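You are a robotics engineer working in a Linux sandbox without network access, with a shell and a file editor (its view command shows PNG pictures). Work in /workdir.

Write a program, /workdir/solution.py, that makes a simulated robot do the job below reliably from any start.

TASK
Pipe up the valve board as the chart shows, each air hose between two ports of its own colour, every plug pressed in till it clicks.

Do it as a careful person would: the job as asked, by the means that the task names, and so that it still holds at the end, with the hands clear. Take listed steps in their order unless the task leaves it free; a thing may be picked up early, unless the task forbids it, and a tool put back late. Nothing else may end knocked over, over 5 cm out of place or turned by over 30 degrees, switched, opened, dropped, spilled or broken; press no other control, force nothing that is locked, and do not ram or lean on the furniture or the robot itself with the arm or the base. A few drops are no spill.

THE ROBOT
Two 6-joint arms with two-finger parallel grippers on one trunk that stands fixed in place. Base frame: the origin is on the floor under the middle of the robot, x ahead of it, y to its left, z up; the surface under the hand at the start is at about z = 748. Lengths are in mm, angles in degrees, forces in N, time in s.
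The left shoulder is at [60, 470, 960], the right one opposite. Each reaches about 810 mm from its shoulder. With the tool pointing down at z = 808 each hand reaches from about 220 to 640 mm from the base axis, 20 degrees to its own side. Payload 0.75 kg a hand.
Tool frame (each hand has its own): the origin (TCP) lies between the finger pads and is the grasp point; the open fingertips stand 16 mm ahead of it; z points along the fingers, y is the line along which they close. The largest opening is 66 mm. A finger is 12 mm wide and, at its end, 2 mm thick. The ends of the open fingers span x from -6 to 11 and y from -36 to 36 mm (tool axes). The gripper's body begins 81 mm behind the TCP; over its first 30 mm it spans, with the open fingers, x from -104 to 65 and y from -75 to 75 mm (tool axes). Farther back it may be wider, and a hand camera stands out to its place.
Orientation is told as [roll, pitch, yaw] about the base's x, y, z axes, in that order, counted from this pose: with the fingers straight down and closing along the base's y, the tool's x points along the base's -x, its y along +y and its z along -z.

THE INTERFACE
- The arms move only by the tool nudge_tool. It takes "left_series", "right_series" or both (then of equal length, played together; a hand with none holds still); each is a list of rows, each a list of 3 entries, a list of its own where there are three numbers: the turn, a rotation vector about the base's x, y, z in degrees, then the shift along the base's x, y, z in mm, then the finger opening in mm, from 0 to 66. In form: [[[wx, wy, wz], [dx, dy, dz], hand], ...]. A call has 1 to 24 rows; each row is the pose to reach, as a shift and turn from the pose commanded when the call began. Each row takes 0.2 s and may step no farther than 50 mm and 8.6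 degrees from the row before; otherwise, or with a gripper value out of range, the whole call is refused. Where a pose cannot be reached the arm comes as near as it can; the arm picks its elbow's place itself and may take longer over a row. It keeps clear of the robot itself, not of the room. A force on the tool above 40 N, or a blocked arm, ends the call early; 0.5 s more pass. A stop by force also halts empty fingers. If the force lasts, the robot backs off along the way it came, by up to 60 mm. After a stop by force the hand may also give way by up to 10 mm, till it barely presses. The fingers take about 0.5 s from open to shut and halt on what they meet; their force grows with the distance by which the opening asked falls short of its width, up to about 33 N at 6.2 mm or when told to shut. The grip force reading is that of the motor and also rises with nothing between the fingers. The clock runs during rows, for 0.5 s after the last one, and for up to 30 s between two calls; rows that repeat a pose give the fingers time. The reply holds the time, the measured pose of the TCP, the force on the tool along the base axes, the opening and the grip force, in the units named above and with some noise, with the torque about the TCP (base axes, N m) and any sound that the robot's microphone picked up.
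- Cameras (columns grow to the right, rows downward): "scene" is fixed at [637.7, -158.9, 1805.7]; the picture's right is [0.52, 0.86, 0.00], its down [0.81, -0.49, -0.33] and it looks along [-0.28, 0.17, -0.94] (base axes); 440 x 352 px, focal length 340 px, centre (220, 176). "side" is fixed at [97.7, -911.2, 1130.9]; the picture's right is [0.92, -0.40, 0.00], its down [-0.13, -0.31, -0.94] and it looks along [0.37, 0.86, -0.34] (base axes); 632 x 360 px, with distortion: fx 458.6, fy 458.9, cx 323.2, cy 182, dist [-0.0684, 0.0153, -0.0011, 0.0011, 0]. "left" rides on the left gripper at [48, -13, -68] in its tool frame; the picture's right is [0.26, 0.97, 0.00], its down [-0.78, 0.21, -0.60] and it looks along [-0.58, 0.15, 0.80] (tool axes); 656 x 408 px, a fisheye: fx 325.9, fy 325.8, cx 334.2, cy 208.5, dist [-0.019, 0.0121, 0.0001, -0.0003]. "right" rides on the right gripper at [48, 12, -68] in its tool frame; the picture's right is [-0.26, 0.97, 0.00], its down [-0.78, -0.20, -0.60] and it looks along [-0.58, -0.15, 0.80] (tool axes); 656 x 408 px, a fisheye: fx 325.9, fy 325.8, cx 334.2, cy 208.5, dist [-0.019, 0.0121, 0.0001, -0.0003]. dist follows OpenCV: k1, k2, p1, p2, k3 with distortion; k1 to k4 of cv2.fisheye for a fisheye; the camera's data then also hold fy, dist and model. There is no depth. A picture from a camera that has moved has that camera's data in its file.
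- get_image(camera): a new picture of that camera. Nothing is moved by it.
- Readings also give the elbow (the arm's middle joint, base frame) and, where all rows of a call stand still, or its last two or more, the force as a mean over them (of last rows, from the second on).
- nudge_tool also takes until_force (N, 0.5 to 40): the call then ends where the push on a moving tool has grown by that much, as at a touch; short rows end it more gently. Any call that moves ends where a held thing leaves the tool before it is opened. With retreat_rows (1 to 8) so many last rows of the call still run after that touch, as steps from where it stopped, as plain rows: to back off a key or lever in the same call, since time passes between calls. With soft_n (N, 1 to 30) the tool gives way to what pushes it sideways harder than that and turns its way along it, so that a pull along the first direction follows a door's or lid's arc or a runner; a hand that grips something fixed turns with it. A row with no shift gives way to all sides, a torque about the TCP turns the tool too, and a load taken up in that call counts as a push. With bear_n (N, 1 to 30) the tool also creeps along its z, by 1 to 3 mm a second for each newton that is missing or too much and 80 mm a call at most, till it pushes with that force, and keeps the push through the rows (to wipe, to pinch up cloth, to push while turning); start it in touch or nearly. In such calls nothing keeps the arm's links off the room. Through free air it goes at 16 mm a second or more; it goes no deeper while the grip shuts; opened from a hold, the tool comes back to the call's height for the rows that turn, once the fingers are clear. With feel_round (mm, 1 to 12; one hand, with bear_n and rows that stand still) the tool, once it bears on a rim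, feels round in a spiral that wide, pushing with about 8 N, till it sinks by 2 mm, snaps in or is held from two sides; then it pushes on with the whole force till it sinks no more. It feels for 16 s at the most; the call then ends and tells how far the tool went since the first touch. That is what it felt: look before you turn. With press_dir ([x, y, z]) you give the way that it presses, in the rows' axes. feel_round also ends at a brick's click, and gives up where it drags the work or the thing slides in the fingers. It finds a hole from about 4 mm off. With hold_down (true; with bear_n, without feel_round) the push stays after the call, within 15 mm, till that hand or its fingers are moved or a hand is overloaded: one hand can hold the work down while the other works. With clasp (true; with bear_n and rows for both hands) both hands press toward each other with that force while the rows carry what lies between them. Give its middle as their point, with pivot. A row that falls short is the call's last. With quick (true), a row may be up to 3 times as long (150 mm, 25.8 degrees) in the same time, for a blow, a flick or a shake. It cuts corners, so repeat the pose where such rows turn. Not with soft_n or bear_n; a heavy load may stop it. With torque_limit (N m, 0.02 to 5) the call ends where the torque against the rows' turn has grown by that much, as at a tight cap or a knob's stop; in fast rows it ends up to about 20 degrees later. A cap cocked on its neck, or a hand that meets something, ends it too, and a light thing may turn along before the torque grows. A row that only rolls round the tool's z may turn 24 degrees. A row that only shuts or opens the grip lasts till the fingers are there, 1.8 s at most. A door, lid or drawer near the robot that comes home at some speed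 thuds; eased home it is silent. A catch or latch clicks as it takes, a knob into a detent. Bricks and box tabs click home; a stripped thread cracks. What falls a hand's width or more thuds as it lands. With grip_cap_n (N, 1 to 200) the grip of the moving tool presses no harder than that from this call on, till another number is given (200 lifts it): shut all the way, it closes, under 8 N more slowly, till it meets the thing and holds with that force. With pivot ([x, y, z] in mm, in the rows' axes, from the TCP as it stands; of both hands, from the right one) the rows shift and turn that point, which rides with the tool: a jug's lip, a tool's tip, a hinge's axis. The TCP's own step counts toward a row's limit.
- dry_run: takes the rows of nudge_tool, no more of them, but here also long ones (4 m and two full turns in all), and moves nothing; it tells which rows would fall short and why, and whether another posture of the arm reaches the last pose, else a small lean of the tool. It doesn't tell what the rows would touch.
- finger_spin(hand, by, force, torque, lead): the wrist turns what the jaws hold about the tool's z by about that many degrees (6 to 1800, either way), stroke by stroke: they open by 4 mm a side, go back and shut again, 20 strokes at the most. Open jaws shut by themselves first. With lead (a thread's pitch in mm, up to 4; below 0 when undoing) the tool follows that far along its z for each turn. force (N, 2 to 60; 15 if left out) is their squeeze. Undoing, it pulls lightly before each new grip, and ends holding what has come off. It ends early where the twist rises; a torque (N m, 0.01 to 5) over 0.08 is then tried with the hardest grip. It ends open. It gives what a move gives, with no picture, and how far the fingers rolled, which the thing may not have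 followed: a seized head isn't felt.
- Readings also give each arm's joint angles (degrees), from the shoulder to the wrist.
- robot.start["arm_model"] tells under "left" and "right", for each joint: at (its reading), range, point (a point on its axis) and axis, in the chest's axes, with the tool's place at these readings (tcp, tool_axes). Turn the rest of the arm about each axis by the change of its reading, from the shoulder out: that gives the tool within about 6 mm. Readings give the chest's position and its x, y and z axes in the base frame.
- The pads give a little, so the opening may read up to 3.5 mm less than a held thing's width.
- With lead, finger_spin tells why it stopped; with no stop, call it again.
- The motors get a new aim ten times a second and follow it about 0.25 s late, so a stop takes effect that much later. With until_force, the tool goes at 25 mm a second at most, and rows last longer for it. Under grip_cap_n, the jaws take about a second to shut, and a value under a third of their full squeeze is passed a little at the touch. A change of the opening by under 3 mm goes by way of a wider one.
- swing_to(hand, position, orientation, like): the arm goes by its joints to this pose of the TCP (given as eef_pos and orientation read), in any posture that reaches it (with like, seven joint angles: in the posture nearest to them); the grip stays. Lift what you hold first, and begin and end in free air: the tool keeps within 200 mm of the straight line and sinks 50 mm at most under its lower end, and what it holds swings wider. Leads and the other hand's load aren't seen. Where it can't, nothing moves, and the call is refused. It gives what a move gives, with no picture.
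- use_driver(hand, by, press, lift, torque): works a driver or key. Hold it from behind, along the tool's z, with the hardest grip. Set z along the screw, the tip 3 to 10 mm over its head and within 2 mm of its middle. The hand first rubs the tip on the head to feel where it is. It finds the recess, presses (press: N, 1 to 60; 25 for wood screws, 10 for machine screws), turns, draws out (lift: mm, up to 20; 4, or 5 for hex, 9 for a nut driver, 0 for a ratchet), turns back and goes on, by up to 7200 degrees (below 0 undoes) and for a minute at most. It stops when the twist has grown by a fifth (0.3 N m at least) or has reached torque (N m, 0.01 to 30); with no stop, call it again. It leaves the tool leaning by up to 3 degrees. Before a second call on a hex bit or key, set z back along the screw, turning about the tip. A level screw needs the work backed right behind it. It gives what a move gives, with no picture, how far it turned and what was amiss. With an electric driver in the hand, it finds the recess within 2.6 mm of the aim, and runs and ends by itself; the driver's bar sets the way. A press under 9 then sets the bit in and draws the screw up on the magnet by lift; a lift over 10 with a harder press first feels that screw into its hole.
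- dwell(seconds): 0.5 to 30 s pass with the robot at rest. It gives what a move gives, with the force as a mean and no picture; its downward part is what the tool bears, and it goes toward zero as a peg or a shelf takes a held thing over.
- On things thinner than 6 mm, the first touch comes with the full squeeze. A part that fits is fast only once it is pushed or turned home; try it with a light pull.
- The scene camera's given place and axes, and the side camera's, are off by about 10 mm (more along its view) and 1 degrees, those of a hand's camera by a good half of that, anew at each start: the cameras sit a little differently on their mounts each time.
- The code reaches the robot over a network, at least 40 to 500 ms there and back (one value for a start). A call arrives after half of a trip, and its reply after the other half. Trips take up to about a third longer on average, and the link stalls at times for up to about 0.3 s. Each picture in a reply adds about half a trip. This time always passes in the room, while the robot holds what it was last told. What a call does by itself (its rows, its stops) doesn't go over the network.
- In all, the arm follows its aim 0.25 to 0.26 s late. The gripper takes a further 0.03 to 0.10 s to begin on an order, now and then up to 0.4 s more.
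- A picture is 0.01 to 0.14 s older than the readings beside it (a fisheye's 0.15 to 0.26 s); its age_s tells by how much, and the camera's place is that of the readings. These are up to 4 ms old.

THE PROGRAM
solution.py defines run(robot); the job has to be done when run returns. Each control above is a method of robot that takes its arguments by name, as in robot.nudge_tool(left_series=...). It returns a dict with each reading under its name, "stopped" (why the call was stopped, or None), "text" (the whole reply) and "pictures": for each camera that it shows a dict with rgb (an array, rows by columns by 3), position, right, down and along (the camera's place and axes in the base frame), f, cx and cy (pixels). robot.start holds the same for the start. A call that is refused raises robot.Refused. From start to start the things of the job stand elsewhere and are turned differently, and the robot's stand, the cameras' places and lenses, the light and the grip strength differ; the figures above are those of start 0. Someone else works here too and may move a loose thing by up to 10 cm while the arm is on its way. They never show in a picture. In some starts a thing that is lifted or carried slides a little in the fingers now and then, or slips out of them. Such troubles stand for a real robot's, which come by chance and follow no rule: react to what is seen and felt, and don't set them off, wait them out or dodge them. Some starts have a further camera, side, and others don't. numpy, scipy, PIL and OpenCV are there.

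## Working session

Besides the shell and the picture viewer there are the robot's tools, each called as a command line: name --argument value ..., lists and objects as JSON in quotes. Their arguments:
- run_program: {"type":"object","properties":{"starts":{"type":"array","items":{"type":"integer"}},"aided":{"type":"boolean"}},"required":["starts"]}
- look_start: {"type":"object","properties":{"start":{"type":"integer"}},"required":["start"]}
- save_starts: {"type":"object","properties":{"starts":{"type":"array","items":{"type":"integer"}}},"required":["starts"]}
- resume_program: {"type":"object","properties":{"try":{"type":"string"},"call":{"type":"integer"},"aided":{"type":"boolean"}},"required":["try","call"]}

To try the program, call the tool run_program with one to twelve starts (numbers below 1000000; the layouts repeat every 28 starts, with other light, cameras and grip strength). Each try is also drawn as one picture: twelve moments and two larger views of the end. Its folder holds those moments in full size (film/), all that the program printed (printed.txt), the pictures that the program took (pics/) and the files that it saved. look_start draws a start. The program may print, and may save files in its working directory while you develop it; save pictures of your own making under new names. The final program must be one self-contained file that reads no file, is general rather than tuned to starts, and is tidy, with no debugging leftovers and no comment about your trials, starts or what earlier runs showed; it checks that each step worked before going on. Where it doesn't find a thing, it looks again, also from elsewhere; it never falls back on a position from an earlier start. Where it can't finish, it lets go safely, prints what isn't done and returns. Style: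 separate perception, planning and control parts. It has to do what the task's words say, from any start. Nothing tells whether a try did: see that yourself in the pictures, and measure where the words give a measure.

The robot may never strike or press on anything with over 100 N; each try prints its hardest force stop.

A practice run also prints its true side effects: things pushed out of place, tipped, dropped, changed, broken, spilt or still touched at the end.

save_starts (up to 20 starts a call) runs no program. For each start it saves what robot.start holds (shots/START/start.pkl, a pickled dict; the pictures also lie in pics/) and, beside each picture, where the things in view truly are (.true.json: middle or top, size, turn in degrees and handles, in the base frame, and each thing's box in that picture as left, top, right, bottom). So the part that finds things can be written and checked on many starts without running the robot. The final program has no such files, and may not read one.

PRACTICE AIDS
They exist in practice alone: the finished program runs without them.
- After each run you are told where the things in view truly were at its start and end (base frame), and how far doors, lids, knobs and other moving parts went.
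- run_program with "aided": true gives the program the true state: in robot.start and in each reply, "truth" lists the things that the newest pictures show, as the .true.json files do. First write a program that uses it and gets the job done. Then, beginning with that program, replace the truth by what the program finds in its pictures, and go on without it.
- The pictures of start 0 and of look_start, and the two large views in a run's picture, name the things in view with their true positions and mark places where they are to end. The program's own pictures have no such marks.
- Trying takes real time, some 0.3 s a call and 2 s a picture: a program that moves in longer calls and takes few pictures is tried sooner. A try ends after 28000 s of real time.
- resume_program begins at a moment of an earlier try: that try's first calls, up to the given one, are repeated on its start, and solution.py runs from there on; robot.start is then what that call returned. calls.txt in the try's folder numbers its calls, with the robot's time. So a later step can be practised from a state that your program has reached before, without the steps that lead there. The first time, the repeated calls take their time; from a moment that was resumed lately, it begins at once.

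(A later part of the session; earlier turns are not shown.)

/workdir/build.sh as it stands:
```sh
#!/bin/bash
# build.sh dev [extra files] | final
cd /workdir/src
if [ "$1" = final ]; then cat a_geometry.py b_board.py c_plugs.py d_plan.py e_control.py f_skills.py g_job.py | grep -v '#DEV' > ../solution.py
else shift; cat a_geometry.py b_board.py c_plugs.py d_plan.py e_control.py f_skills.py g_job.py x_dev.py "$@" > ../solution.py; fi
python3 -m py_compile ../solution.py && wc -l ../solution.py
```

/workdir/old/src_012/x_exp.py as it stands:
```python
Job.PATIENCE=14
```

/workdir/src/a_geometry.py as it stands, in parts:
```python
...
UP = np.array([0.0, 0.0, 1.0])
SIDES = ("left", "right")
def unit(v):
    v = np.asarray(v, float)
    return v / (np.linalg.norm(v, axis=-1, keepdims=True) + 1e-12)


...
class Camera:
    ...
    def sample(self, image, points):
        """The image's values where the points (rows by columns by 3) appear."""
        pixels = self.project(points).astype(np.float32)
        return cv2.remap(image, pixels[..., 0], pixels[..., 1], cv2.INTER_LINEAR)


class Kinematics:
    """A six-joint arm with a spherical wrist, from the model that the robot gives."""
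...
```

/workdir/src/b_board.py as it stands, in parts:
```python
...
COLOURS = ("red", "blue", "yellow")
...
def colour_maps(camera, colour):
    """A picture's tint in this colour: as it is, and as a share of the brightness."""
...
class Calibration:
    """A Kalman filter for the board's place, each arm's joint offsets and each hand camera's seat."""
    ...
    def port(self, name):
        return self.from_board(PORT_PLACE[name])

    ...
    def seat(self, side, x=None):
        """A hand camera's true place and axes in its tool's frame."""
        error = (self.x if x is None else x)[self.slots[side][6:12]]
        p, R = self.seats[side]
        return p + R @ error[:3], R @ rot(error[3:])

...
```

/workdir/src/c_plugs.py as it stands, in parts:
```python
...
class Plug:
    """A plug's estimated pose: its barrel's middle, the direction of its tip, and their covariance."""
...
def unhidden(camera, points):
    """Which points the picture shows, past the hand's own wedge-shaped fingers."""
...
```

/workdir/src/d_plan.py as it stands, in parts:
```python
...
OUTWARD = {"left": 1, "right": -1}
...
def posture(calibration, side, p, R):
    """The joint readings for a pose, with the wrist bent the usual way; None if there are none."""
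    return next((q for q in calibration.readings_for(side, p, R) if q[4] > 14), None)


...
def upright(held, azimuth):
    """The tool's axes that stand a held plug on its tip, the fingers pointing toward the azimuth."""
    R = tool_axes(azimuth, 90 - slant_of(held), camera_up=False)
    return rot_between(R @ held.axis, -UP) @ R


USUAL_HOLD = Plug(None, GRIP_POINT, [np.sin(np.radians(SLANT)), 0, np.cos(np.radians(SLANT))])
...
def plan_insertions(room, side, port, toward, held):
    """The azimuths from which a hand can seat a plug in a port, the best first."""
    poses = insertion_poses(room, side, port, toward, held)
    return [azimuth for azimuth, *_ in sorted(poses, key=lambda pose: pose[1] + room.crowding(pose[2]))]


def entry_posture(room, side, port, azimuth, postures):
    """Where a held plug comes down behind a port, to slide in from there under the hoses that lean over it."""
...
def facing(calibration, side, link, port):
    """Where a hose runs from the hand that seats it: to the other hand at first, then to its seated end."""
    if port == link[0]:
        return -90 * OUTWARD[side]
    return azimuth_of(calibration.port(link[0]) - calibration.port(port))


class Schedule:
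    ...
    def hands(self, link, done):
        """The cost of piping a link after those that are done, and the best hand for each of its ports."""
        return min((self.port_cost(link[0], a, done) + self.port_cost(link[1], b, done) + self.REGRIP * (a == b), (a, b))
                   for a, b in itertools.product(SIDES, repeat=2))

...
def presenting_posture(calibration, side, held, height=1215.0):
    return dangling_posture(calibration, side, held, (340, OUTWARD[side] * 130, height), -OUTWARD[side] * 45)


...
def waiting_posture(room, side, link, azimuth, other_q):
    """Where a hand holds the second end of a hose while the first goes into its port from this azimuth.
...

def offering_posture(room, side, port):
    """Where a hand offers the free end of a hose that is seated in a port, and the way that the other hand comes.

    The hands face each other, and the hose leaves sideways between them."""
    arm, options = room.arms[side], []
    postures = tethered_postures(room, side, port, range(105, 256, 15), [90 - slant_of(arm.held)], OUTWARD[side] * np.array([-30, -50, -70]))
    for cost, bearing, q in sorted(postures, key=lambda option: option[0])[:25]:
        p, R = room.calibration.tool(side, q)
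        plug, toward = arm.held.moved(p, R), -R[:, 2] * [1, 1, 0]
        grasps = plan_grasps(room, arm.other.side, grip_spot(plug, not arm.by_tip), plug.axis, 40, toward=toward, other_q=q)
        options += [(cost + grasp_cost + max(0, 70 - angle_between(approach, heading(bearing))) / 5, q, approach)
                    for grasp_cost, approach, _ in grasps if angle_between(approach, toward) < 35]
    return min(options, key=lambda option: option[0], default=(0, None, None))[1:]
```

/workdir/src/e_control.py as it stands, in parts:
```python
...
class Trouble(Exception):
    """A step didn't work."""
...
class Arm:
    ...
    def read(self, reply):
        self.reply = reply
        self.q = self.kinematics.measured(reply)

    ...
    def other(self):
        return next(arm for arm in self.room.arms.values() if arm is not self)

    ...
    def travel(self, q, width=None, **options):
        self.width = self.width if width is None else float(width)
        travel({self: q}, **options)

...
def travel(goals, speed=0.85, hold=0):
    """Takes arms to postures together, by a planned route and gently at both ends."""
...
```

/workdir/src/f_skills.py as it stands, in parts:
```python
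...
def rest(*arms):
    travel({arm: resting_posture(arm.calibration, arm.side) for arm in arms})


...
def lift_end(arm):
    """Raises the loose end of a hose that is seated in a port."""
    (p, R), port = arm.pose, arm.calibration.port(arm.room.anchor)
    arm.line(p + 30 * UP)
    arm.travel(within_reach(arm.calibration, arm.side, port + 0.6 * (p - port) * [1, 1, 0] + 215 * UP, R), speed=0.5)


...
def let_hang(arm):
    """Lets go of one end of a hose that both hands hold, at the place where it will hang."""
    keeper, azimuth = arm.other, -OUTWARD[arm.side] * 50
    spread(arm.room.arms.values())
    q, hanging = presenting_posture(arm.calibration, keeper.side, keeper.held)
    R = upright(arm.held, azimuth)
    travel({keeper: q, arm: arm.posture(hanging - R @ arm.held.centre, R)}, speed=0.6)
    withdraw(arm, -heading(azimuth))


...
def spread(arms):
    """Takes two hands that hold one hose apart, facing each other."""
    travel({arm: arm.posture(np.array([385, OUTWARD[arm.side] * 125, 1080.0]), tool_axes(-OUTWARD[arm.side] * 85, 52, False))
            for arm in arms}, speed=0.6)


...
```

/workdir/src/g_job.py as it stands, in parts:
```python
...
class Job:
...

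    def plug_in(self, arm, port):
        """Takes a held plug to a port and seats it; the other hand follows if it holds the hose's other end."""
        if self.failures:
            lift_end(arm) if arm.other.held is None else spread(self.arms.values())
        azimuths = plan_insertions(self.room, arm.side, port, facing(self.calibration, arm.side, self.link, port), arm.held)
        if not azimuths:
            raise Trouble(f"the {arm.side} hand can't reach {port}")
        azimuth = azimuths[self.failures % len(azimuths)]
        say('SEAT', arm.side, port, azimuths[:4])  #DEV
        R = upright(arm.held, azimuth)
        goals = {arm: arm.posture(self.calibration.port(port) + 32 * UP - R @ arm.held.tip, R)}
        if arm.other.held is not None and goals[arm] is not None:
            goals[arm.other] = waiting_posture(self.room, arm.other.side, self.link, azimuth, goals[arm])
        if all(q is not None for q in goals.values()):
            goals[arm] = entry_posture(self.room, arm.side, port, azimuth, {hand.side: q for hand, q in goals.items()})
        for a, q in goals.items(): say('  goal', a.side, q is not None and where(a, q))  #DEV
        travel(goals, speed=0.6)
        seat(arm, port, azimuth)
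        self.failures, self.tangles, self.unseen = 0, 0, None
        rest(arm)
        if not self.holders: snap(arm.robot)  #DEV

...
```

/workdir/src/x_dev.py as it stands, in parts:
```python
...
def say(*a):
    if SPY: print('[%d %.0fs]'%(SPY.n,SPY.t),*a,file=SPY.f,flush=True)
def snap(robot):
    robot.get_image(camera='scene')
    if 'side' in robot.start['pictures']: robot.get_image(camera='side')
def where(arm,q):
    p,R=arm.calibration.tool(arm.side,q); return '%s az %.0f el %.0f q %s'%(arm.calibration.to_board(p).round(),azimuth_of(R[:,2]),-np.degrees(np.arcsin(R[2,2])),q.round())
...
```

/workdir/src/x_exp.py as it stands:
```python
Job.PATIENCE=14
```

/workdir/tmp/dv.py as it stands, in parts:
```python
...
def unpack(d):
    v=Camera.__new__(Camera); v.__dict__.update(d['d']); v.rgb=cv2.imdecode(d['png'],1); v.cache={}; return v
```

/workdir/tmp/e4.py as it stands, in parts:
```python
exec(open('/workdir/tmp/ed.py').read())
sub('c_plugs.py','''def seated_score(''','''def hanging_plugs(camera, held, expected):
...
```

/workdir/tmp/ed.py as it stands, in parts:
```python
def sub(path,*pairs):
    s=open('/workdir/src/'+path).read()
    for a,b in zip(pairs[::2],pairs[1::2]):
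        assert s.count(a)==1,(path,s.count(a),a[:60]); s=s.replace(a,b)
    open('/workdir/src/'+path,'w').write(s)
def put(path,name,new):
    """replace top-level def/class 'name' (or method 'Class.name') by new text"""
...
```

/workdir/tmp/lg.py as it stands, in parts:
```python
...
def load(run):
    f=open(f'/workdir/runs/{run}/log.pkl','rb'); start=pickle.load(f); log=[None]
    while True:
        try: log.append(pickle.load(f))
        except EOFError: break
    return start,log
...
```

```bash
cd /workdir && cat > tmp/sn3.py <<'E'
exec(open('/workdir/tmp/lg.py').read())
R=[]
for run,n,d,col,c,tcp in pickle.load(open('tmp/hangs.pkl','rb')):
    v=unpack(d); held=Plug(col,tcp,[0,0,1]); expected=c
    across, z = np.meshgrid(np.arange(-160, 160), np.arange(v.p[2], held.centre[2] + 90))
    if not z.size: continue
    points = (held.centre + expected) * [0.5, 0.5, 0] + across[..., None] * unit(np.cross(UP, expected - v.p)) + z[..., None] * UP
    shares = {colour: v.sample(colour_maps(v, colour)[1], points) for colour in COLOURS}
    own = shares.pop(held.colour)
    count = np.sum((np.max(list(shares.values()), axis=0) > np.maximum(own + 0.05, 0.25)) & unhidden(v, points))
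    R.append((int(count),run[2:],n,col,round(v.p[2]),round((c-tcp)[2])))
for r in sorted(R,key=lambda r:-r[0])[:10]: print(r)
print(len(R))
E
python3 tmp/sn3.py
```

```text
(715, '2_start3', 67, 'blue', 1113, -118)
(0, '1_start0', 66, 'blue', 1112, -180)
(0, '1_start0', 267, 'yellow', 1115, -175)
(0, '1_start0', 348, 'blue', 1113, -172)
(0, '1_start0', 437, 'yellow', 1113, -161)
(0, '1_start0', 529, 'yellow', 1069, -182)
(0, '1_start2', 69, 'yellow', 1069, -175)
(0, '1_start2', 153, 'blue', 1068, -159)
(0, '1_start20', 66, 'blue', 1112, -159)
(0, '1_start20', 148, 'yellow', 1113, -187)
97
```

```bash
cd /workdir && cat > tmp/e5.py <<'E'
exec(open('/workdir/tmp/ed.py').read())
put('g_job.py','Job.plug_in','''    def plug_in(self, arm, port):
        """Takes a held plug to a port and seats it; the other hand follows if it holds the hose's other end."""
        if self.failures:
            lift_end(arm) if arm.other.held is None else spread(self.arms.values())
        ways = plan_approaches(self.room, arm, self.link, port)
        ways = list(itertools.islice(ways, self.failures + 1))
        if not ways:
            raise Trouble(f"the {arm.side} hand can't reach {port}")
        azimuth, postures = ways[self.failures % len(ways)]
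        say('SEAT', arm.side, port, azimuth)  #DEV
        for a, q in postures.items(): say('  goal', a, where(self.arms[a], q))  #DEV
        travel({self.arms[side]: q for side, q in postures.items()}, speed=0.6)
        seat(arm, port, azimuth)
        self.failures, self.tangles, self.unseen = 0, 0, None
        rest(arm)
        if not self.holders: snap(arm.robot)  #DEV
''')
sub('d_plan.py','''def offering_posture(''','''def plan_approaches(room, arm, link, port):
    """The ways to bring a held plug to its port, the best first: the azimuth, and the postures of the holding hands."""
    calibration = room.calibration
    for azimuth in plan_insertions(room, arm.side, port, facing(calibration, arm.side, link, port), arm.held):
        R = upright(arm.held, azimuth)
        postures = {arm.side: posture(calibration, arm.side, calibration.port(port) + 32 * UP - R @ arm.held.tip, R)}
        if arm.other.held is not None and postures[arm.side] is not None:
            postures[arm.other.side] = waiting_posture(room, arm.other.side, link, azimuth, postures[arm.side])
        if all(q is not None for q in postures.values()):
            yield azimuth, {**postures, arm.side: entry_posture(room, arm.side, port, azimuth, postures)}


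def offering_posture(''')
sub('g_job.py','''        ways = plan_approaches(self.room, arm, self.link, port)
        ways = list(itertools.islice(ways, self.failures + 1))
''','''        ways = list(itertools.islice(plan_approaches(self.room, arm, self.link, port), self.failures + 1))
''')
E
cat tmp/ed.py; python3 tmp/e5.py && ./build.sh dev x_exp.py && (OMP_NUM_THREADS=1 timeout 400 python3 tmp/fk.py 11 13 2>&1 | tail -12 | cut -c1-250; grep -c TROUBLE /tmp/fk/x_start1[13]/log.txt; grep -h "SEAT\|TROUBLE\|Error\|END" /tmp/fk/x_start11/log.txt | cut -c1-150)
```

```text
def sub(path,*pairs):
    s=open('/workdir/src/'+path).read()
    for a,b in zip(pairs[::2],pairs[1::2]):
        assert s.count(a)==1,(path,s.count(a),a[:60]); s=s.replace(a,b)
    open('/workdir/src/'+path,'w').write(s)
def put(path,name,new):
    """replace top-level def/class 'name' (or method 'Class.name') by new text"""
    import re
    s=open('/workdir/src/'+path).read()
    if '.' in name:
        c,m=name.split('.'); i0=s.index('class '+c); r=re.compile(r'^    def '+m+r'\(.*?(?=^    def |^    @|^\n\n\S|\Z)',re.S|re.M).search(s,i0)
        tail='\n' if s[r.end():].startswith('    ') else ''
        s=s[:r.start()]+new.strip('\n')+'\n'+tail+s[r.end():] if new else s[:r.start()]+s[r.end():]
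    else:
        r=re.compile(r'^(def|class) '+name+r'\b.*?(?=^\n\n\S|\Z)',re.S|re.M).search(s)
        s=s[:r.start()]+new.strip('\n')+'\n'+s[r.end():] if new else s[:r.start()]+s[r.end()+2:]
    open('/workdir/src/'+path,'w').write(s)
2307 ../solution.py
Trying again: a pose is out of reach.
All 7 hoses are plugged in as the chart shows.
11
   77s
   [456 718s] TROUBLE a pose is out of reach
   [567 880s] END cpu 77
All 7 hoses are plugged in as the chart shows.
13
   84s
   [566 891s] END cpu 161
/tmp/fk/x_start11/log.txt:1
/tmp/fk/x_start13/log.txt:0
[86 154s] SEAT right 1B 80
[101 178s] SEAT left SHUTTLE B -40
[157 263s] SEAT right 2A 80
[172 287s] SEAT left DOOR A -80
[227 369s] SEAT right 2B 80
[242 392s] SEAT left DOOR B -10
[298 478s] SEAT right 3A 90
[313 502s] SEAT left CLAMP A -30
[368 589s] SEAT right 3B 90
[399 633s] SEAT right CLAMP B 70
[456 718s] TROUBLE a pose is out of reach
[459 719s] SEAT left 1A -70
[474 744s] SEAT right SHUTTLE A 10
[529 826s] SEAT left P -80
[544 851s] SEAT right REGULATOR 30
[567 880s] END cpu 77
```

```bash
cd /workdir && cat > tmp/t20.py <<'E'
exec(open('/workdir/tmp/lg.py').read())
start=pickle.load(open('/tmp/fk/x_start11/log.pkl','rb'))
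C=Calibration(start,{k:Kinematics(start,k) for k in SIDES})
for side in SIDES:
  other='left' if side=='right' else 'right'
  for slant in (45,55,65,80):
    held=Plug('blue',[0,0,12],[np.sin(np.radians(slant)),0,np.cos(np.radians(slant))])
    q,hanging=presenting_posture(C,other,USUAL_HOLD)
    out=[]
    for az in (10,30,50,70,90):
        R=upright(held,-OUTWARD[side]*az); qq=posture(C,side,hanging-R@held.centre,R)
        out.append(None if qq is None else (az,round(qq[4]),round(qq[3])))
    print(side,slant,out)
E
python3 tmp/t20.py
```

```text
left 45 [(10, 76, -39), (30, 55, -30), (50, 43, -10), (70, 45, 17), (90, 60, 33)]
left 55 [(10, 67, -51), (30, 43, -46), (50, 26, -19), (70, 29, 30), (90, 49, 48)]
left 65 [(10, 62, -66), (30, 37, -68), None, (70, 18, 64), (90, 44, 68)]
left 80 [(10, 63, -87), (30, 40, -105), (50, 21, -150), (70, 25, 132), (90, 46, 99)]
right 45 [(10, 76, -39), (30, 55, -30), (50, 43, -10), (70, 45, 17), (90, 60, 33)]
right 55 [(10, 67, -51), (30, 43, -46), (50, 26, -19), (70, 29, 30), (90, 49, 48)]
right 65 [(10, 62, -66), (30, 37, -68), None, (70, 18, 64), (90, 44, 68)]
right 80 [(10, 63, -87), (30, 40, -105), (50, 21, -150), (70, 25, 132), (90, 46, 99)]
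```

```bash
cd /workdir && sed -i 's/keeper, azimuth = arm.other, -OUTWARD\[arm.side\] \* 50/keeper, azimuth = arm.other, -OUTWARD[arm.side] * 35/' src/f_skills.py && ./build.sh final && cp solution.py old/final_013.py && grep -n "say(\|snap(\|TRACE\|state(" solution.py; python3 -m pyflakes solution.py 2>/dev/null | head; ./build.sh dev x_exp.py; cat tmp/S
```

```text
2221 ../solution.py
2307 ../solution.py
#!/bin/bash
# S run-prefix : summary of each run
for d in /workdir/runs/$1*; do echo "== $(basename $d)"; grep -E 'LINK|TROUBLE|DONE|END|Error|thud|limit|left the tool|SEAT' $d/log.txt | sed -E "s/\(np.float.*//; s/ +/ /g; s/[][']//g; s/; the commanded.*//; s/\(the readings.*//; s/^([0-9]+) [0-9]+s/\1/; s/TROUBLE/!!/; s/SEAT (.)[a-z]+ ([^-0-9]*[0-9]?[A-Z]+|P|REGULATOR) (-?[0-9]+).*/\1:\2@\3/; s/LINK \(([^,]*),[^)]*\) \((.)[a-z]*, (.)[a-z]*\) (.)[a-z]* (-?[0-9]+)[^ ]* (-?[0-9]+).*/\n  \1 \2\3 from \4(\5,\6)/; s/stopped in row [0-9]+ //; s/the force on the tool passed its limit at/F/" | grep -v 'TEXT.*hand)' | tr '\n' '|' | sed 's/|  /\n /g; s/|/ | /g'; echo; done
```

run_program --starts '[1,3,7,9,11,13,14,15,19,25]' --aided true

```text
start 1: the program ran to its end; ended at 1272 s after 583 calls; force stops 0; side effects: none; picture: runs/013_start1/film.png
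truly, at the start (base frame, mm): red air hose middle [347.0, 337.0, 745.0]; red hose plug middle [297.0, 228.0, 746.0], turned -15.0 degrees; red hose plug middle [338.0, 218.0, 746.0], turned -21.0 degrees; blue air hose middle [383.0, 364.0, 747.0]; blue hose plug middle [438.0, 259.0, 746.0], turned 41.0 degrees; blue hose plug middle [460.0, 277.0, 746.0], turned 28.0 degrees; yellow air hose middle [354.0, -439.0, 744.0]; yellow hose plug middle [395.0, -327.0, 746.0], turned -31.0 degrees; yellow hose plug middle [434.0, -350.0, 746.0], turned -31.0 degrees; blue air hose middle [458.0, -398.0, 749.0]; blue hose plug middle [440.0, -283.0, 746.0], turned 1.0 degrees; blue hose plug middle [486.0, -282.0, 746.0], turned 2.0 degrees; yellow air hose middle [530.0, 322.0, 744.0]; yellow hose plug middle [508.0, 204.0, 746.0], turned 1.0 degrees; yellow hose plug middle [554.0, 204.0, 746.0], turned 1.0 degrees; blue air hose middle [597.0, 345.0, 744.0]
truly, at the end (base frame, mm): red air hose middle [347.0, 337.0, 745.0]; red hose plug middle [297.0, 228.0, 746.0], turned -15.0 degrees; red hose plug middle [338.0, 218.0, 746.0], turned -21.0 degrees; blue air hose middle [383.0, 364.0, 747.0]; blue hose plug middle [438.0, 259.0, 746.0], turned 41.0 degrees; blue hose plug middle [460.0, 277.0, 746.0], turned 28.0 degrees; yellow air hose middle [442.0, -430.0, 744.0]; yellow hose plug middle [480.0, -296.0, 746.0], turned -33.0 degrees; yellow hose plug middle [576.0, -422.0, 746.0], turned -69.0 degrees; blue air hose middle [539.0, -107.0, 915.0]; blue hose plug middle [583.0, -138.0, 803.0], turned 118.0 degrees; blue hose plug middle [468.0, -87.0, 803.0], turned 31.0 degrees; yellow air hose middle [524.0, -46.0, 912.0]; yellow hose plug middle [583.0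, -94.0, 803.0], turned 136.0 degrees; yellow hose plug middle [468.0, 17.0, 803.0], turned -164.0 degrees; blue air hose middle [543.0, 29.0, 909.0]
Trying again: the left hand missed the yellow hose.
Trying again: the left hand missed the yellow hose.
Trying again: the left hand missed the yellow hose.
Trying again: the left hand missed the yellow hose.
Trying again: the left hand missed the yellow hose.
Trying again: the left hand missed the yellow hose.
Trying again: the left hand missed the yellow hose.
Trying again: the left hand missed the yellow hose.
Trying again: the left hand missed the yellow hose.
Not done: the red hose from P to REGULATOR.
Not done: the blue hose from 1A to SHUTTLE A.
Not done: the yellow hose from 1B to SHUTTLE B.
Not done: the yellow hose from 3B to CLAMP B.

start 3: the program ran to its end; ended at 1743 s after 828 calls; force stops 2, the hardest at 40 N; side effects: none; picture: runs/013_start3/film.png
truly, at the start (base frame, mm): red air hose middle [332.0, 324.0, 748.0]; red hose plug middle [248.0, 236.0, 746.0], turned -32.0 degrees; red hose plug middle [294.0, 209.0, 746.0], turned -34.0 degrees; blue air hose middle [329.0, 318.0, 747.0]; blue hose plug middle [367.0, 211.0, 748.0], turned -157.0 degrees; blue hose plug middle [393.0, 220.0, 747.0], turned -148.0 degrees; yellow air hose middle [369.0, -450.0, 744.0]; yellow hose plug middle [332.0, -336.0, 746.0], turned 7.0 degrees; yellow hose plug middle [377.0, -331.0, 746.0], turned 7.0 degrees; blue air hose middle [468.0, -423.0, 744.0]; blue hose plug middle [419.0, -313.0, 746.0], turned 13.0 degrees; blue hose plug middle [464.0, -303.0, 746.0], turned 13.0 degrees; yellow air hose middle [513.0, 344.0, 744.0]; yellow hose plug middle [469.0, 232.0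, 746.0], turned -11.0 degrees; yellow hose plug middle [514.0, 224.0, 746.0], turned -11.0 degrees; blue air hose middle [612.0, 314.0, 744.0]
truly, at the end (base frame, mm): red air hose middle [411.0, 104.0, 841.0]; red hose plug middle [335.0, 54.0, 804.0], turned 168.0 degrees; red hose plug middle [532.0, 82.0, 803.0], turned 118.0 degrees; blue air hose middle [424.0, 23.0, 828.0]; blue hose plug middle [335.0, -47.0, 804.0], turned 150.0 degrees; blue hose plug middle [533.0, 38.0, 803.0], turned 107.0 degrees; yellow air hose middle [484.0, -160.0, 916.0]; yellow hose plug middle [533.0, -182.0, 803.0], turned 119.0 degrees; yellow hose plug middle [418.0, -163.0, 803.0], turned 9.0 degrees; blue air hose middle [483.0, -112.0, 917.0]; blue hose plug middle [533.0, -138.0, 803.0], turned 118.0 degrees; blue hose plug middle [418.0, -87.0, 803.0], turned 11.0 degrees; yellow air hose middle [469.0, -44.0, 913.0]; yellow hose plug middle [418.0, 16.0, 803.0], turned -157.0 degrees; yellow hose plug middle [532.0, -94.0, 803.0], turned -45.0 degrees; blue air hose middle [519.0, 42.0, 861.0]
Trying again: the plug didn't click into SHUTTLE A.
Trying again: the plug didn't click into SHUTTLE A.
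Trying again: stopped in row 5 (right hand): the force on the tool passed its limit at 40 N (the readings are from after the stop); the commanded pose is now the measured one.
Trying again: stopped in row 3 (right hand): the force on the tool passed its limit at 40 N (the readings are from after the stop); the commanded pose is now the measured one.
Trying again: the plug didn't click into REGULATOR.
Trying again: the red plug isn't where it was.
Trying again: the plug didn't click into REGULATOR.
Trying again: the plug has turned in the right hand.
Trying again: the plug has turned in the right hand.
Trying again: the left hand missed the red hose.
All 7 hoses are plugged in as the chart shows.

start 7: the program ran to its end; ended at 1727 s after 898 calls; force stops 9, the hardest at 40 N; side effects: none; picture: runs/013_start7/film.png
truly, at the start (base frame, mm): red air hose middle [291.0, 318.0, 746.0]; red hose plug middle [280.0, 200.0, 746.0], turned 4.0 degrees; red hose plug middle [299.0, 201.0, 746.0], turned -13.0 degrees; blue air hose middle [350.0, 308.0, 747.0]; blue hose plug middle [366.0, 191.0, 747.0], turned 19.0 degrees; blue hose plug middle [408.0, 201.0, 746.0], turned 19.0 degrees; yellow air hose middle [391.0, -415.0, 744.0]; yellow hose plug middle [321.0, -317.0, 746.0], turned 24.0 degrees; yellow hose plug middle [363.0, -298.0, 746.0], turned 24.0 degrees; blue air hose middle [519.0, -425.0, 748.0]; blue hose plug middle [403.0, -382.0, 753.0], turned 51.0 degrees; blue hose plug middle [464.0, -310.0, 750.0], turned 39.0 degrees; yellow air hose middle [457.0, 333.0, 744.0]; yellow hose plug middle [465.0, 213.0, 746.0], turned 15.0 degrees; yellow hose plug middle [510.0, 225.0, 746.0], turned 15.0 degrees; blue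 air hose middle [605.0, 331.0, 744.0]
truly, at the end (base frame, mm): red air hose middle [442.0, 34.0, 874.0]; red hose plug middle [533.0, 82.0, 803.0], turned 121.0 degrees; red hose plug middle [336.0, 55.0, 803.0], turned -33.0 degrees; blue air hose middle [421.0, -19.0, 903.0]; blue hose plug middle [335.0, -47.0, 803.0], turned 29.0 degrees; blue hose plug middle [533.0, 38.0, 806.0], turned 86.0 degrees; yellow air hose middle [488.0, -154.0, 917.0]; yellow hose plug middle [533.0, -181.0, 804.0], turned 118.0 degrees; yellow hose plug middle [418.0, -163.0, 806.0], turned 32.0 degrees; blue air hose middle [441.0, -102.0, 896.0]; blue hose plug middle [532.0, -138.0, 803.0], turned 107.0 degrees; blue hose plug middle [418.0, -87.0, 803.0], turned -8.0 degrees; yellow air hose middle [453.0, -79.0, 889.0]; yellow hose plug middle [532.0, -94.0, 803.0], turned 124.0 degrees; yellow hose plug middle [418.0, 16.0, 803.0], turned -164.0 degrees; blue air hose middle [510.0, 26.0, 841.0]
Trying again: the blue plug isn't where it was.
Trying again: the plug didn't click into 1B.
Trying again: the plug didn't click into 1B.
Trying again: the plug didn't click into 1B.
Trying again: there is no clear way.
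Trying again: stopped in row 5 (right hand): the force on the tool passed its limit at 40 N (the readings are from after the stop); the commanded pose is now the measured one.
Trying again: stopped in row 4 (right hand): the force on the tool passed its limit at 40 N (the readings are from after the stop); the commanded pose is now the measured one.
Trying again: stopped in row 4 (right hand): the force on the tool passed its limit at 40 N (the readings are from after the stop); the commanded pose is now the measured one.
Trying again: something holds the left arm back.
Trying again: something holds the right arm back.
Trying again: stopped in row 5 (right hand): the force on the tool passed its limit at 40 N (the readings are from after the stop); the commanded pose is now the measured one.
Trying again: stopped in row 5 (right hand): the force on the tool passed its limit at 40 N (the readings are from after the stop); the commanded pose is now the measured one.
Trying again: stopped in row 5 (right hand): the force on the tool passed its limit at 40 N (the readings are from after the stop); the commanded pose is now the measured one.
Trying again: stopped in row 3 (right hand): the force on the tool passed its limit at 40 N (the readings are from after the stop); the commanded pose is now the measured one.
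All 7 hoses are plugged in as the chart shows.

start 9: the program ran to its end; ended at 1543 s after 784 calls; force stops 0; side effects: none; picture: runs/013_start9/film.png
truly, at the start (base frame, mm): red air hose middle [296.0, 286.0, 744.0]; red hose plug middle [286.0, 167.0, 746.0], turned 6.0 degrees; red hose plug middle [331.0, 171.0, 746.0], turned 6.0 degrees; blue air hose middle [376.0, 297.0, 745.0]; blue hose plug middle [369.0, 178.0, 746.0], turned 6.0 degrees; blue hose plug middle [387.0, 183.0, 747.0], turned -13.0 degrees; yellow air hose middle [334.0, -435.0, 745.0]; yellow hose plug middle [293.0, -328.0, 748.0], turned -142.0 degrees; yellow hose plug middle [330.0, -320.0, 746.0], turned 175.0 degrees; blue air hose middle [409.0, -390.0, 745.0]; blue hose plug middle [422.0, -269.0, 746.0], turned -17.0 degrees; blue hose plug middle [467.0, -286.0, 746.0], turned -18.0 degrees; yellow air hose middle [426.0, 309.0, 746.0]; yellow hose plug middle [502.0, 219.0, 746.0], turned 54.0 degrees; yellow hose plug middle [535.0, 254.0, 746.0], turned 52.0 degrees; blue air hose middle [549.0, 308.0, 744.0]
truly, at the end (base frame, mm): red air hose middle [429.0, 80.0, 898.0]; red hose plug middle [336.0, 55.0, 803.0], turned 86.0 degrees; red hose plug middle [532.0, 82.0, 803.0], turned 122.0 degrees; blue air hose middle [439.0, -13.0, 906.0]; blue hose plug middle [335.0, -47.0, 803.0], turned 21.0 degrees; blue hose plug middle [532.0, 38.0, 803.0], turned -56.0 degrees; yellow air hose middle [479.0, -167.0, 917.0]; yellow hose plug middle [418.0, -163.0, 803.0], turned -158.0 degrees; yellow hose plug middle [533.0, -182.0, 803.0], turned -64.0 degrees; blue air hose middle [470.0, -115.0, 911.0]; blue hose plug middle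 [418.0, -87.0, 803.0], turned 177.0 degrees; blue hose plug middle [533.0, -138.0, 803.0], turned 115.0 degrees; yellow air hose middle [438.0, -70.0, 905.0]; yellow hose plug middle [335.0, -123.0, 803.0], turned 48.0 degrees; yellow hose plug middle [532.0, -6.0, 803.0], turned -37.0 degrees; blue air hose middle [520.0, 44.0, 854.0]
Trying again: the plug didn't click into 1B.
Trying again: the plug didn't click into 1B.
Trying again: the blue hose doesn't hang free.
Trying again: the blue hose doesn't hang free.
Trying again: the blue hose doesn't hang free.
Trying again: the blue hose doesn't hang free.
Trying again: the blue hose came up tangled.
All 7 hoses are plugged in as the chart shows.

start 11: the program ran to its end; ended at 1533 s after 744 calls; force stops 0; side effects: none; picture: runs/013_start11/film.png
truly, at the start (base frame, mm): red air hose middle [315.0, 249.0, 744.0]; red hose plug middle [311.0, 129.0, 746.0], turned 9.0 degrees; red hose plug middle [357.0, 137.0, 746.0], turned 9.0 degrees; blue air hose middle [438.0, 269.0, 744.0]; blue hose plug middle [410.0, 152.0, 746.0], turned -2.0 degrees; blue hose plug middle [456.0, 151.0, 746.0], turned -2.0 degrees; yellow air hose middle [287.0, -463.0, 743.0]; yellow hose plug middle [304.0, -344.0, 746.0], turned -19.0 degrees; yellow hose plug middle [347.0, -360.0, 746.0], turned -19.0 degrees; blue air hose middle [463.0, -449.0, 744.0]; blue hose plug middle [450.0, -328.0, 746.0], turned -3.0 degrees; blue hose plug middle [488.0, -335.0, 746.0], turned 0.0 degrees; yellow air hose middle [516.0, 246.0, 744.0]; yellow hose plug middle [511.0, 126.0, 746.0], turned 8.0 degrees; yellow hose plug middle [556.0, 133.0, 746.0], turned 8.0 degrees; blue air hose middle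 [685.0, 246.0, 744.0]
truly, at the end (base frame, mm): red air hose middle [315.0, 249.0, 744.0]; red hose plug middle [311.0, 129.0, 746.0], turned 9.0 degrees; red hose plug middle [357.0, 137.0, 746.0], turned 9.0 degrees; blue air hose middle [543.0, -20.0, 909.0]; blue hose plug middle [468.0, 43.0, 804.0], turned 138.0 degrees; blue hose plug middle [582.0, -100.0, 803.0], turned -82.0 degrees; yellow air hose middle [498.0, -477.0, 744.0]; yellow hose plug middle [479.0, -340.0, 746.0], turned -10.0 degrees; yellow hose plug middle [620.0, -416.0, 746.0], turned -47.0 degrees; blue air hose middle [542.0, -118.0, 857.0]; blue hose plug middle [583.0, -188.0, 803.0], turned -93.0 degrees; blue hose plug middle [468.0, -137.0, 803.0], turned -99.0 degrees; yellow air hose middle [540.0, -75.0, 913.0]; yellow hose plug middle [468.0, -33.0, 803.0], turned -165.0 degrees; yellow hose plug middle [583.0, -144.0, 803.0], turned -62.0 degrees; blue air hose middle [685.0, 246.0, 744.0]
Trying again: the plug has turned in the right hand.
Trying again: the blue hose doesn't hang free.
Trying again: the plug has turned in the right hand.
Trying again: the plug didn't click into 3A.
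Trying again: the blue hose doesn't hang free.
Trying again: the blue hose doesn't hang free.
Trying again: the blue hose doesn't hang free.
Trying again: the yellow hose doesn't hang free.
Trying again: the left hand missed the yellow hose.
Trying again: the left hand missed the yellow hose.
Trying again: the yellow hose doesn't hang free.
Trying again: the left hand missed the yellow hose.
Trying again: the yellow hose doesn't hang free.
Trying again: the left hand missed the yellow hose.
Trying again: the yellow hose doesn't hang free.
Trying again: the left hand missed the yellow hose.
Not done: the red hose from P to REGULATOR.
Not done: the blue hose from 1A to SHUTTLE A.
Not done: the yellow hose from 3B to CLAMP B.

start 13: the program ran to its end; ended at 1284 s after 640 calls; force stops 0; side effects: air yellow hose6 is still touched; picture: runs/013_start13/film.png
truly, at the start (base frame, mm): red air hose middle [323.0, 243.0, 744.0]; red hose plug middle [285.0, 129.0, 746.0], turned -7.0 degrees; red hose plug middle [331.0, 123.0, 746.0], turned -7.0 degrees; blue air hose middle [401.0, 294.0, 744.0]; blue hose plug middle [365.0, 180.0, 746.0], turned -6.0 degrees; blue hose plug middle [411.0, 175.0, 746.0], turned -6.0 degrees; yellow air hose middle [328.0, -566.0, 744.0]; yellow hose plug middle [286.0, -454.0, 746.0], turned 10.0 degrees; yellow hose plug middle [320.0, -447.0, 746.0], turned 15.0 degrees; blue air hose middle [397.0, -510.0, 744.0]; blue hose plug middle [405.0, -391.0, 746.0], turned -16.0 degrees; blue hose plug middle [449.0, -401.0, 746.0], turned -15.0 degrees; yellow air hose middle [474.0, 272.0, 744.0]; yellow hose plug middle [447.0, 155.0, 746.0], turned -2.0 degrees; yellow hose plug middle [493.0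, 153.0, 746.0], turned -2.0 degrees; blue air hose middle [633.0, 251.0, 744.0]
truly, at the end (base frame, mm): red air hose middle [323.0, 243.0, 744.0]; red hose plug middle [285.0, 129.0, 746.0], turned -7.0 degrees; red hose plug middle [331.0, 123.0, 746.0], turned -7.0 degrees; blue air hose middle [492.0, -27.0, 904.0]; blue hose plug middle [418.0, 42.0, 804.0], turned 142.0 degrees; blue hose plug middle [533.0, -100.0, 803.0], turned -100.0 degrees; yellow air hose middle [434.0, -496.0, 748.0]; yellow hose plug middle [461.0, -364.0, 747.0], turned -42.0 degrees; yellow hose plug middle [568.0, -474.0, 746.0], turned -67.0 degrees; blue air hose middle [400.0, -509.0, 744.0]; blue hose plug middle [407.0, -389.0, 746.0], turned -13.0 degrees; blue hose plug middle [452.0, -402.0, 746.0], turned -15.0 degrees; yellow air hose middle [492.0, -86.0, 909.0]; yellow hose plug middle [418.0, -33.0, 804.0], turned -150.0 degrees; yellow hose plug middle [533.0, -144.0, 803.0], turned -71.0 degrees; blue air hose middle [492.0, -137.0, 909.0]
Trying again: the plug has turned in the left hand.
Trying again: the plug has turned in the left hand.
Trying again: something holds the left arm back.
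Trying again: the left arm can't go straight there.
Trying again: the right hand missed the blue hose.
Trying again: the plug didn't click into CLAMP A.
Trying again: the plug didn't click into CLAMP A.
Trying again: the left hand missed the yellow hose.
Trying again: the left hand missed the yellow hose.
Trying again: the left hand missed the yellow hose.
Trying again: the left hand missed the yellow hose.
Trying again: the left hand missed the yellow hose.
Trying again: the left hand missed the yellow hose.
Trying again: the left hand missed the yellow hose.
Trying again: the left hand missed the yellow hose.
Trying again: the left hand missed the yellow hose.
Not done: the red hose from P to REGULATOR.
Not done: the blue hose from 1A to SHUTTLE A.
Not done: the yellow hose from 1B to SHUTTLE B.
Not done: the yellow hose from 3B to CLAMP B.

start 14: the program ran to its end; ended at 1502 s after 694 calls; force stops 0; side effects: none; picture: runs/013_start14/film.png
truly, at the start (base frame, mm): red air hose middle [309.0, 338.0, 744.0]; red hose plug middle [277.0, 223.0, 746.0], turned -5.0 degrees; red hose plug middle [323.0, 219.0, 746.0], turned -5.0 degrees; blue air hose middle [416.0, 302.0, 744.0]; blue hose plug middle [363.0, 195.0, 746.0], turned -15.0 degrees; blue hose plug middle [408.0, 183.0, 746.0], turned -15.0 degrees; yellow air hose middle [261.0, -425.0, 744.0]; yellow hose plug middle [279.0, -306.0, 746.0], turned -20.0 degrees; yellow hose plug middle [323.0, -322.0, 746.0], turned -20.0 degrees; blue air hose middle [357.0, -398.0, 744.0]; blue hose plug middle [389.0, -282.0, 746.0], turned -27.0 degrees; blue hose plug middle [430.0, -303.0, 746.0], turned -27.0 degrees; yellow air hose middle [501.0, 346.0, 744.0]; yellow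 hose plug middle [469.0, 230.0, 746.0], turned -4.0 degrees; yellow hose plug middle [515.0, 227.0, 746.0], turned -4.0 degrees; blue air hose middle [585.0, 321.0, 744.0]
truly, at the end (base frame, mm): red air hose middle [430.0, 75.0, 895.0]; red hose plug middle [336.0, 55.0, 803.0], turned 97.0 degrees; red hose plug middle [532.0, 82.0, 803.0], turned 149.0 degrees; blue air hose middle [427.0, 2.0, 900.0]; blue hose plug middle [336.0, -47.0, 803.0], turned 64.0 degrees; blue hose plug middle [532.0, 38.0, 803.0], turned 119.0 degrees; yellow air hose middle [481.0, -172.0, 917.0]; yellow hose plug middle [418.0, -163.0, 803.0], turned 142.0 degrees; yellow hose plug middle [532.0, -182.0, 803.0], turned -31.0 degrees; blue air hose middle [469.0, -122.0, 909.0]; blue hose plug middle [418.0, -87.0, 803.0], turned 160.0 degrees; blue hose plug middle [533.0, -138.0, 803.0], turned 118.0 degrees; yellow air hose middle [462.0, -59.0, 907.0]; yellow hose plug middle [533.0, -94.0, 803.0], turned 123.0 degrees; yellow hose plug middle [418.0, 17.0, 803.0], turned -161.0 degrees; blue air hose middle [515.0, 23.0, 860.0]
Trying again: there is no clear way.
Trying again: the yellow plug isn't where it was.
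Trying again: the right hand lost its hold.
All 7 hoses are plugged in as the chart shows.

start 15: the program ran to its end; ended at 1323 s after 764 calls; force stops 0; side effects: none; picture: runs/013_start15/film.png
truly, at the start (base frame, mm): red air hose middle [331.0, 307.0, 744.0]; red hose plug middle [263.0, 209.0, 746.0], turned -24.0 degrees; red hose plug middle [305.0, 190.0, 746.0], turned -24.0 degrees; blue air hose middle [422.0, 305.0, 744.0]; blue hose plug middle [375.0, 198.0, 746.0], turned -11.0 degrees; blue hose plug middle [413.0, 184.0, 746.0], turned -14.0 degrees; yellow air hose middle [339.0, -439.0, 744.0]; yellow hose plug middle [316.0, -322.0, 746.0], turned 0.0 degrees; yellow hose plug middle [362.0, -321.0, 746.0], turned 0.0 degrees; blue air hose middle [500.0, -387.0, 749.0]; blue hose plug middle [439.0, -286.0, 747.0], turned -146.0 degrees; blue hose plug middle [466.0, -279.0, 748.0], turned -163.0 degrees; yellow air hose middle [506.0, 287.0, 744.0]; yellow hose plug middle [471.0, 172.0, 746.0], turned -5.0 degrees; yellow hose plug middle [516.0, 168.0, 746.0], turned -7.0 degrees; blue air hose middle [575.0, 288.0, 744.0]
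truly, at the end (base frame, mm): red air hose middle [440.0, 56.0, 906.0]; red hose plug middle [532.0, 82.0, 803.0], turned 121.0 degrees; red hose plug middle [335.0, 55.0, 804.0], turned -84.0 degrees; blue air hose middle [484.0, -119.0, 916.0]; blue hose plug middle [418.0, -87.0, 803.0], turned -166.0 degrees; blue hose plug middle [533.0, -138.0, 803.0], turned -74.0 degrees; yellow air hose middle [484.0, -163.0, 916.0]; yellow hose plug middle [533.0, -182.0, 803.0], turned 108.0 degrees; yellow hose plug middle [418.0, -162.0, 803.0], turned 8.0 degrees; blue air hose middle [444.0, -15.0, 907.0]; blue hose plug middle [336.0, -47.0, 803.0], turned 43.0 degrees; blue hose plug middle [532.0, 38.0, 803.0], turned -66.0 degrees; yellow air hose middle [460.0, -55.0, 911.0]; yellow hose plug middle [418.0, 16.0, 803.0], turned -158.0 degrees; yellow hose plug middle [533.0, -94.0, 803.0], turned -65.0 degrees; blue air hose middle [467.0, 14.0, 911.0]
Trying again: there is no clear way.
Trying again: the plug didn't click into REGULATOR.
Trying again: the plug has turned in the right hand.
Trying again: a pose is out of reach.
Trying again: the plug didn't click into REGULATOR.
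Trying again: the plug didn't click into REGULATOR.
All 7 hoses are plugged in as the chart shows.

start 19: the program ran to its end; ended at 1371 s after 739 calls; force stops 0; side effects: none; picture: runs/013_start19/film.png
truly, at the start (base frame, mm): red air hose middle [304.0, 235.0, 744.0]; red hose plug middle [326.0, 117.0, 746.0], turned 21.0 degrees; red hose plug middle [369.0, 134.0, 746.0], turned 21.0 degrees; blue air hose middle [423.0, 299.0, 744.0]; blue hose plug middle [413.0, 180.0, 746.0], turned 7.0 degrees; blue hose plug middle [459.0, 185.0, 746.0], turned 6.0 degrees; yellow air hose middle [303.0, -439.0, 744.0]; yellow hose plug middle [322.0, -321.0, 746.0], turned -20.0 degrees; yellow hose plug middle [365.0, -337.0, 746.0], turned -20.0 degrees; blue air hose middle [459.0, -500.0, 749.0]; blue hose plug middle [432.0, -386.0, 747.0], turned -166.0 degrees; blue hose plug middle [504.0, -392.0, 747.0], turned 151.0 degrees; yellow air hose middle [551.0, 284.0, 744.0]; yellow hose plug middle [509.0, 169.0, 746.0], turned -11.0 degrees; yellow hose plug middle [548.0, 168.0, 746.0], turned -14.0 degrees; blue air hose middle [668.0, 317.0, 746.0]
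truly, at the end (base frame, mm): red air hose middle [304.0, 235.0, 744.0]; red hose plug middle [326.0, 117.0, 746.0], turned 21.0 degrees; red hose plug middle [369.0, 134.0, 746.0], turned 21.0 degrees; blue air hose middle [526.0, -30.0, 911.0]; blue hose plug middle [583.0, -100.0, 803.0], turned 138.0 degrees; blue hose plug middle [468.0, 43.0, 803.0], turned 130.0 degrees; yellow air hose middle [493.0, -128.0, 882.0]; yellow hose plug middle [386.0, -173.0, 803.0], turned 142.0 degrees; yellow hose plug middle [582.0, -56.0, 803.0], turned 109.0 degrees; blue air hose middle [534.0, -147.0, 914.0]; blue hose plug middle [468.0, -136.0, 803.0], turned 172.0 degrees; blue hose plug middle [583.0, -188.0, 803.0], turned -102.0 degrees; yellow air hose middle [524.0, -96.0, 912.0]; yellow hose plug middle [583.0, -144.0, 803.0], turned 123.0 degrees; yellow hose plug middle [468.0, -33.0, 803.0], turned -161.0 degrees; blue air hose middle [668.0, 317.0, 746.0]
Trying again: the plug didn't click into 3A.
Trying again: the left hand missed the yellow hose.
Trying again: the left hand missed the yellow hose.
Trying again: the left hand missed the yellow hose.
Trying again: the left hand missed the yellow hose.
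Trying again: the left hand missed the yellow hose.
Trying again: the left hand missed the yellow hose.
Trying again: the left hand missed the yellow hose.
Trying again: the left hand missed the yellow hose.
Trying again: the left hand missed the yellow hose.
Not done: the red hose from P to REGULATOR.
Not done: the blue hose from 1A to SHUTTLE A.
Not done: the yellow hose from 3B to CLAMP B.

start 25: the program ran to its end; ended at 1232 s after 652 calls; force stops 1, the hardest at 40 N; side effects: none; picture: runs/013_start25/film.png
truly, at the start (base frame, mm): red air hose middle [336.0, 228.0, 751.0]; red hose plug middle [271.0, 133.0, 747.0], turned 121.0 degrees; red hose plug middle [295.0, 121.0, 746.0], turned 167.0 degrees; blue air hose middle [341.0, 238.0, 747.0]; blue hose plug middle [432.0, 164.0, 747.0], turned -138.0 degrees; blue hose plug middle [443.0, 188.0, 748.0], turned -97.0 degrees; yellow air hose middle [357.0, -449.0, 744.0]; yellow hose plug middle [333.0, -331.0, 746.0], turned 1.0 degrees; yellow hose plug middle [379.0, -331.0, 746.0], turned 1.0 degrees; blue air hose middle [448.0, -494.0, 745.0]; blue hose plug middle [417.0, -377.0, 746.0], turned 4.0 degrees; blue hose plug middle [462.0, -377.0, 747.0], turned -2.0 degrees; yellow air hose middle [510.0, 279.0, 744.0]; yellow hose plug middle [471.0, 165.0, 746.0], turned -8.0 degrees; yellow hose plug middle [517.0, 159.0, 746.0], turned -8.0 degrees; blue air hose middle [627.0, 258.0, 744.0]
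truly, at the end (base frame, mm): red air hose middle [337.0, 228.0, 751.0]; red hose plug middle [273.0, 133.0, 747.0], turned 121.0 degrees; red hose plug middle [295.0, 121.0, 746.0], turned 166.0 degrees; blue air hose middle [343.0, 239.0, 747.0]; blue hose plug middle [433.0, 166.0, 747.0], turned -139.0 degrees; blue hose plug middle [445.0, 191.0, 748.0], turned -96.0 degrees; yellow air hose middle [393.0, -457.0, 744.0]; yellow hose plug middle [309.0, -366.0, 746.0], turned 30.0 degrees; yellow hose plug middle [380.0, -335.0, 746.0], turned 22.0 degrees; blue air hose middle [453.0, 297.0, 748.0]; blue hose plug middle [425.0, 147.0, 748.0], turned -35.0 degrees; blue hose plug middle [609.0, 293.0, 748.0], turned 82.0 degrees; yellow air hose middle [492.0, -71.0, 911.0]; yellow hose plug middle [418.0, -33.0, 803.0], turned -158.0 degrees; yellow hose plug middle [533.0, -144.0, 803.0], turned -54.0 degrees; blue air hose middle [489.0, -20.0, 910.0]
Trying again: there is no clear way.
Trying again: there is no clear way.
Trying again: the left arm can't go straight there.
Trying again: the left arm can't go straight there.
Trying again: the right hand lost its hold.
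Trying again: there is no clear way.
Trying again: the plug didn't click into 3A.
Trying again: the plug didn't click into 3A.
Trying again: the plug didn't click into 3A.
Trying again: the plug didn't click into 3A.
Trying again: the plug didn't click into 3A.
Trying again: the plug didn't click into 3A.
Not done: the red hose from P to REGULATOR.
Not done: the blue hose from 1A to SHUTTLE A.
Not done: the yellow hose from 1B to SHUTTLE B.
Not done: the blue hose from 3A to CLAMP A.
Not done: the yellow hose from 3B to CLAMP B.
```

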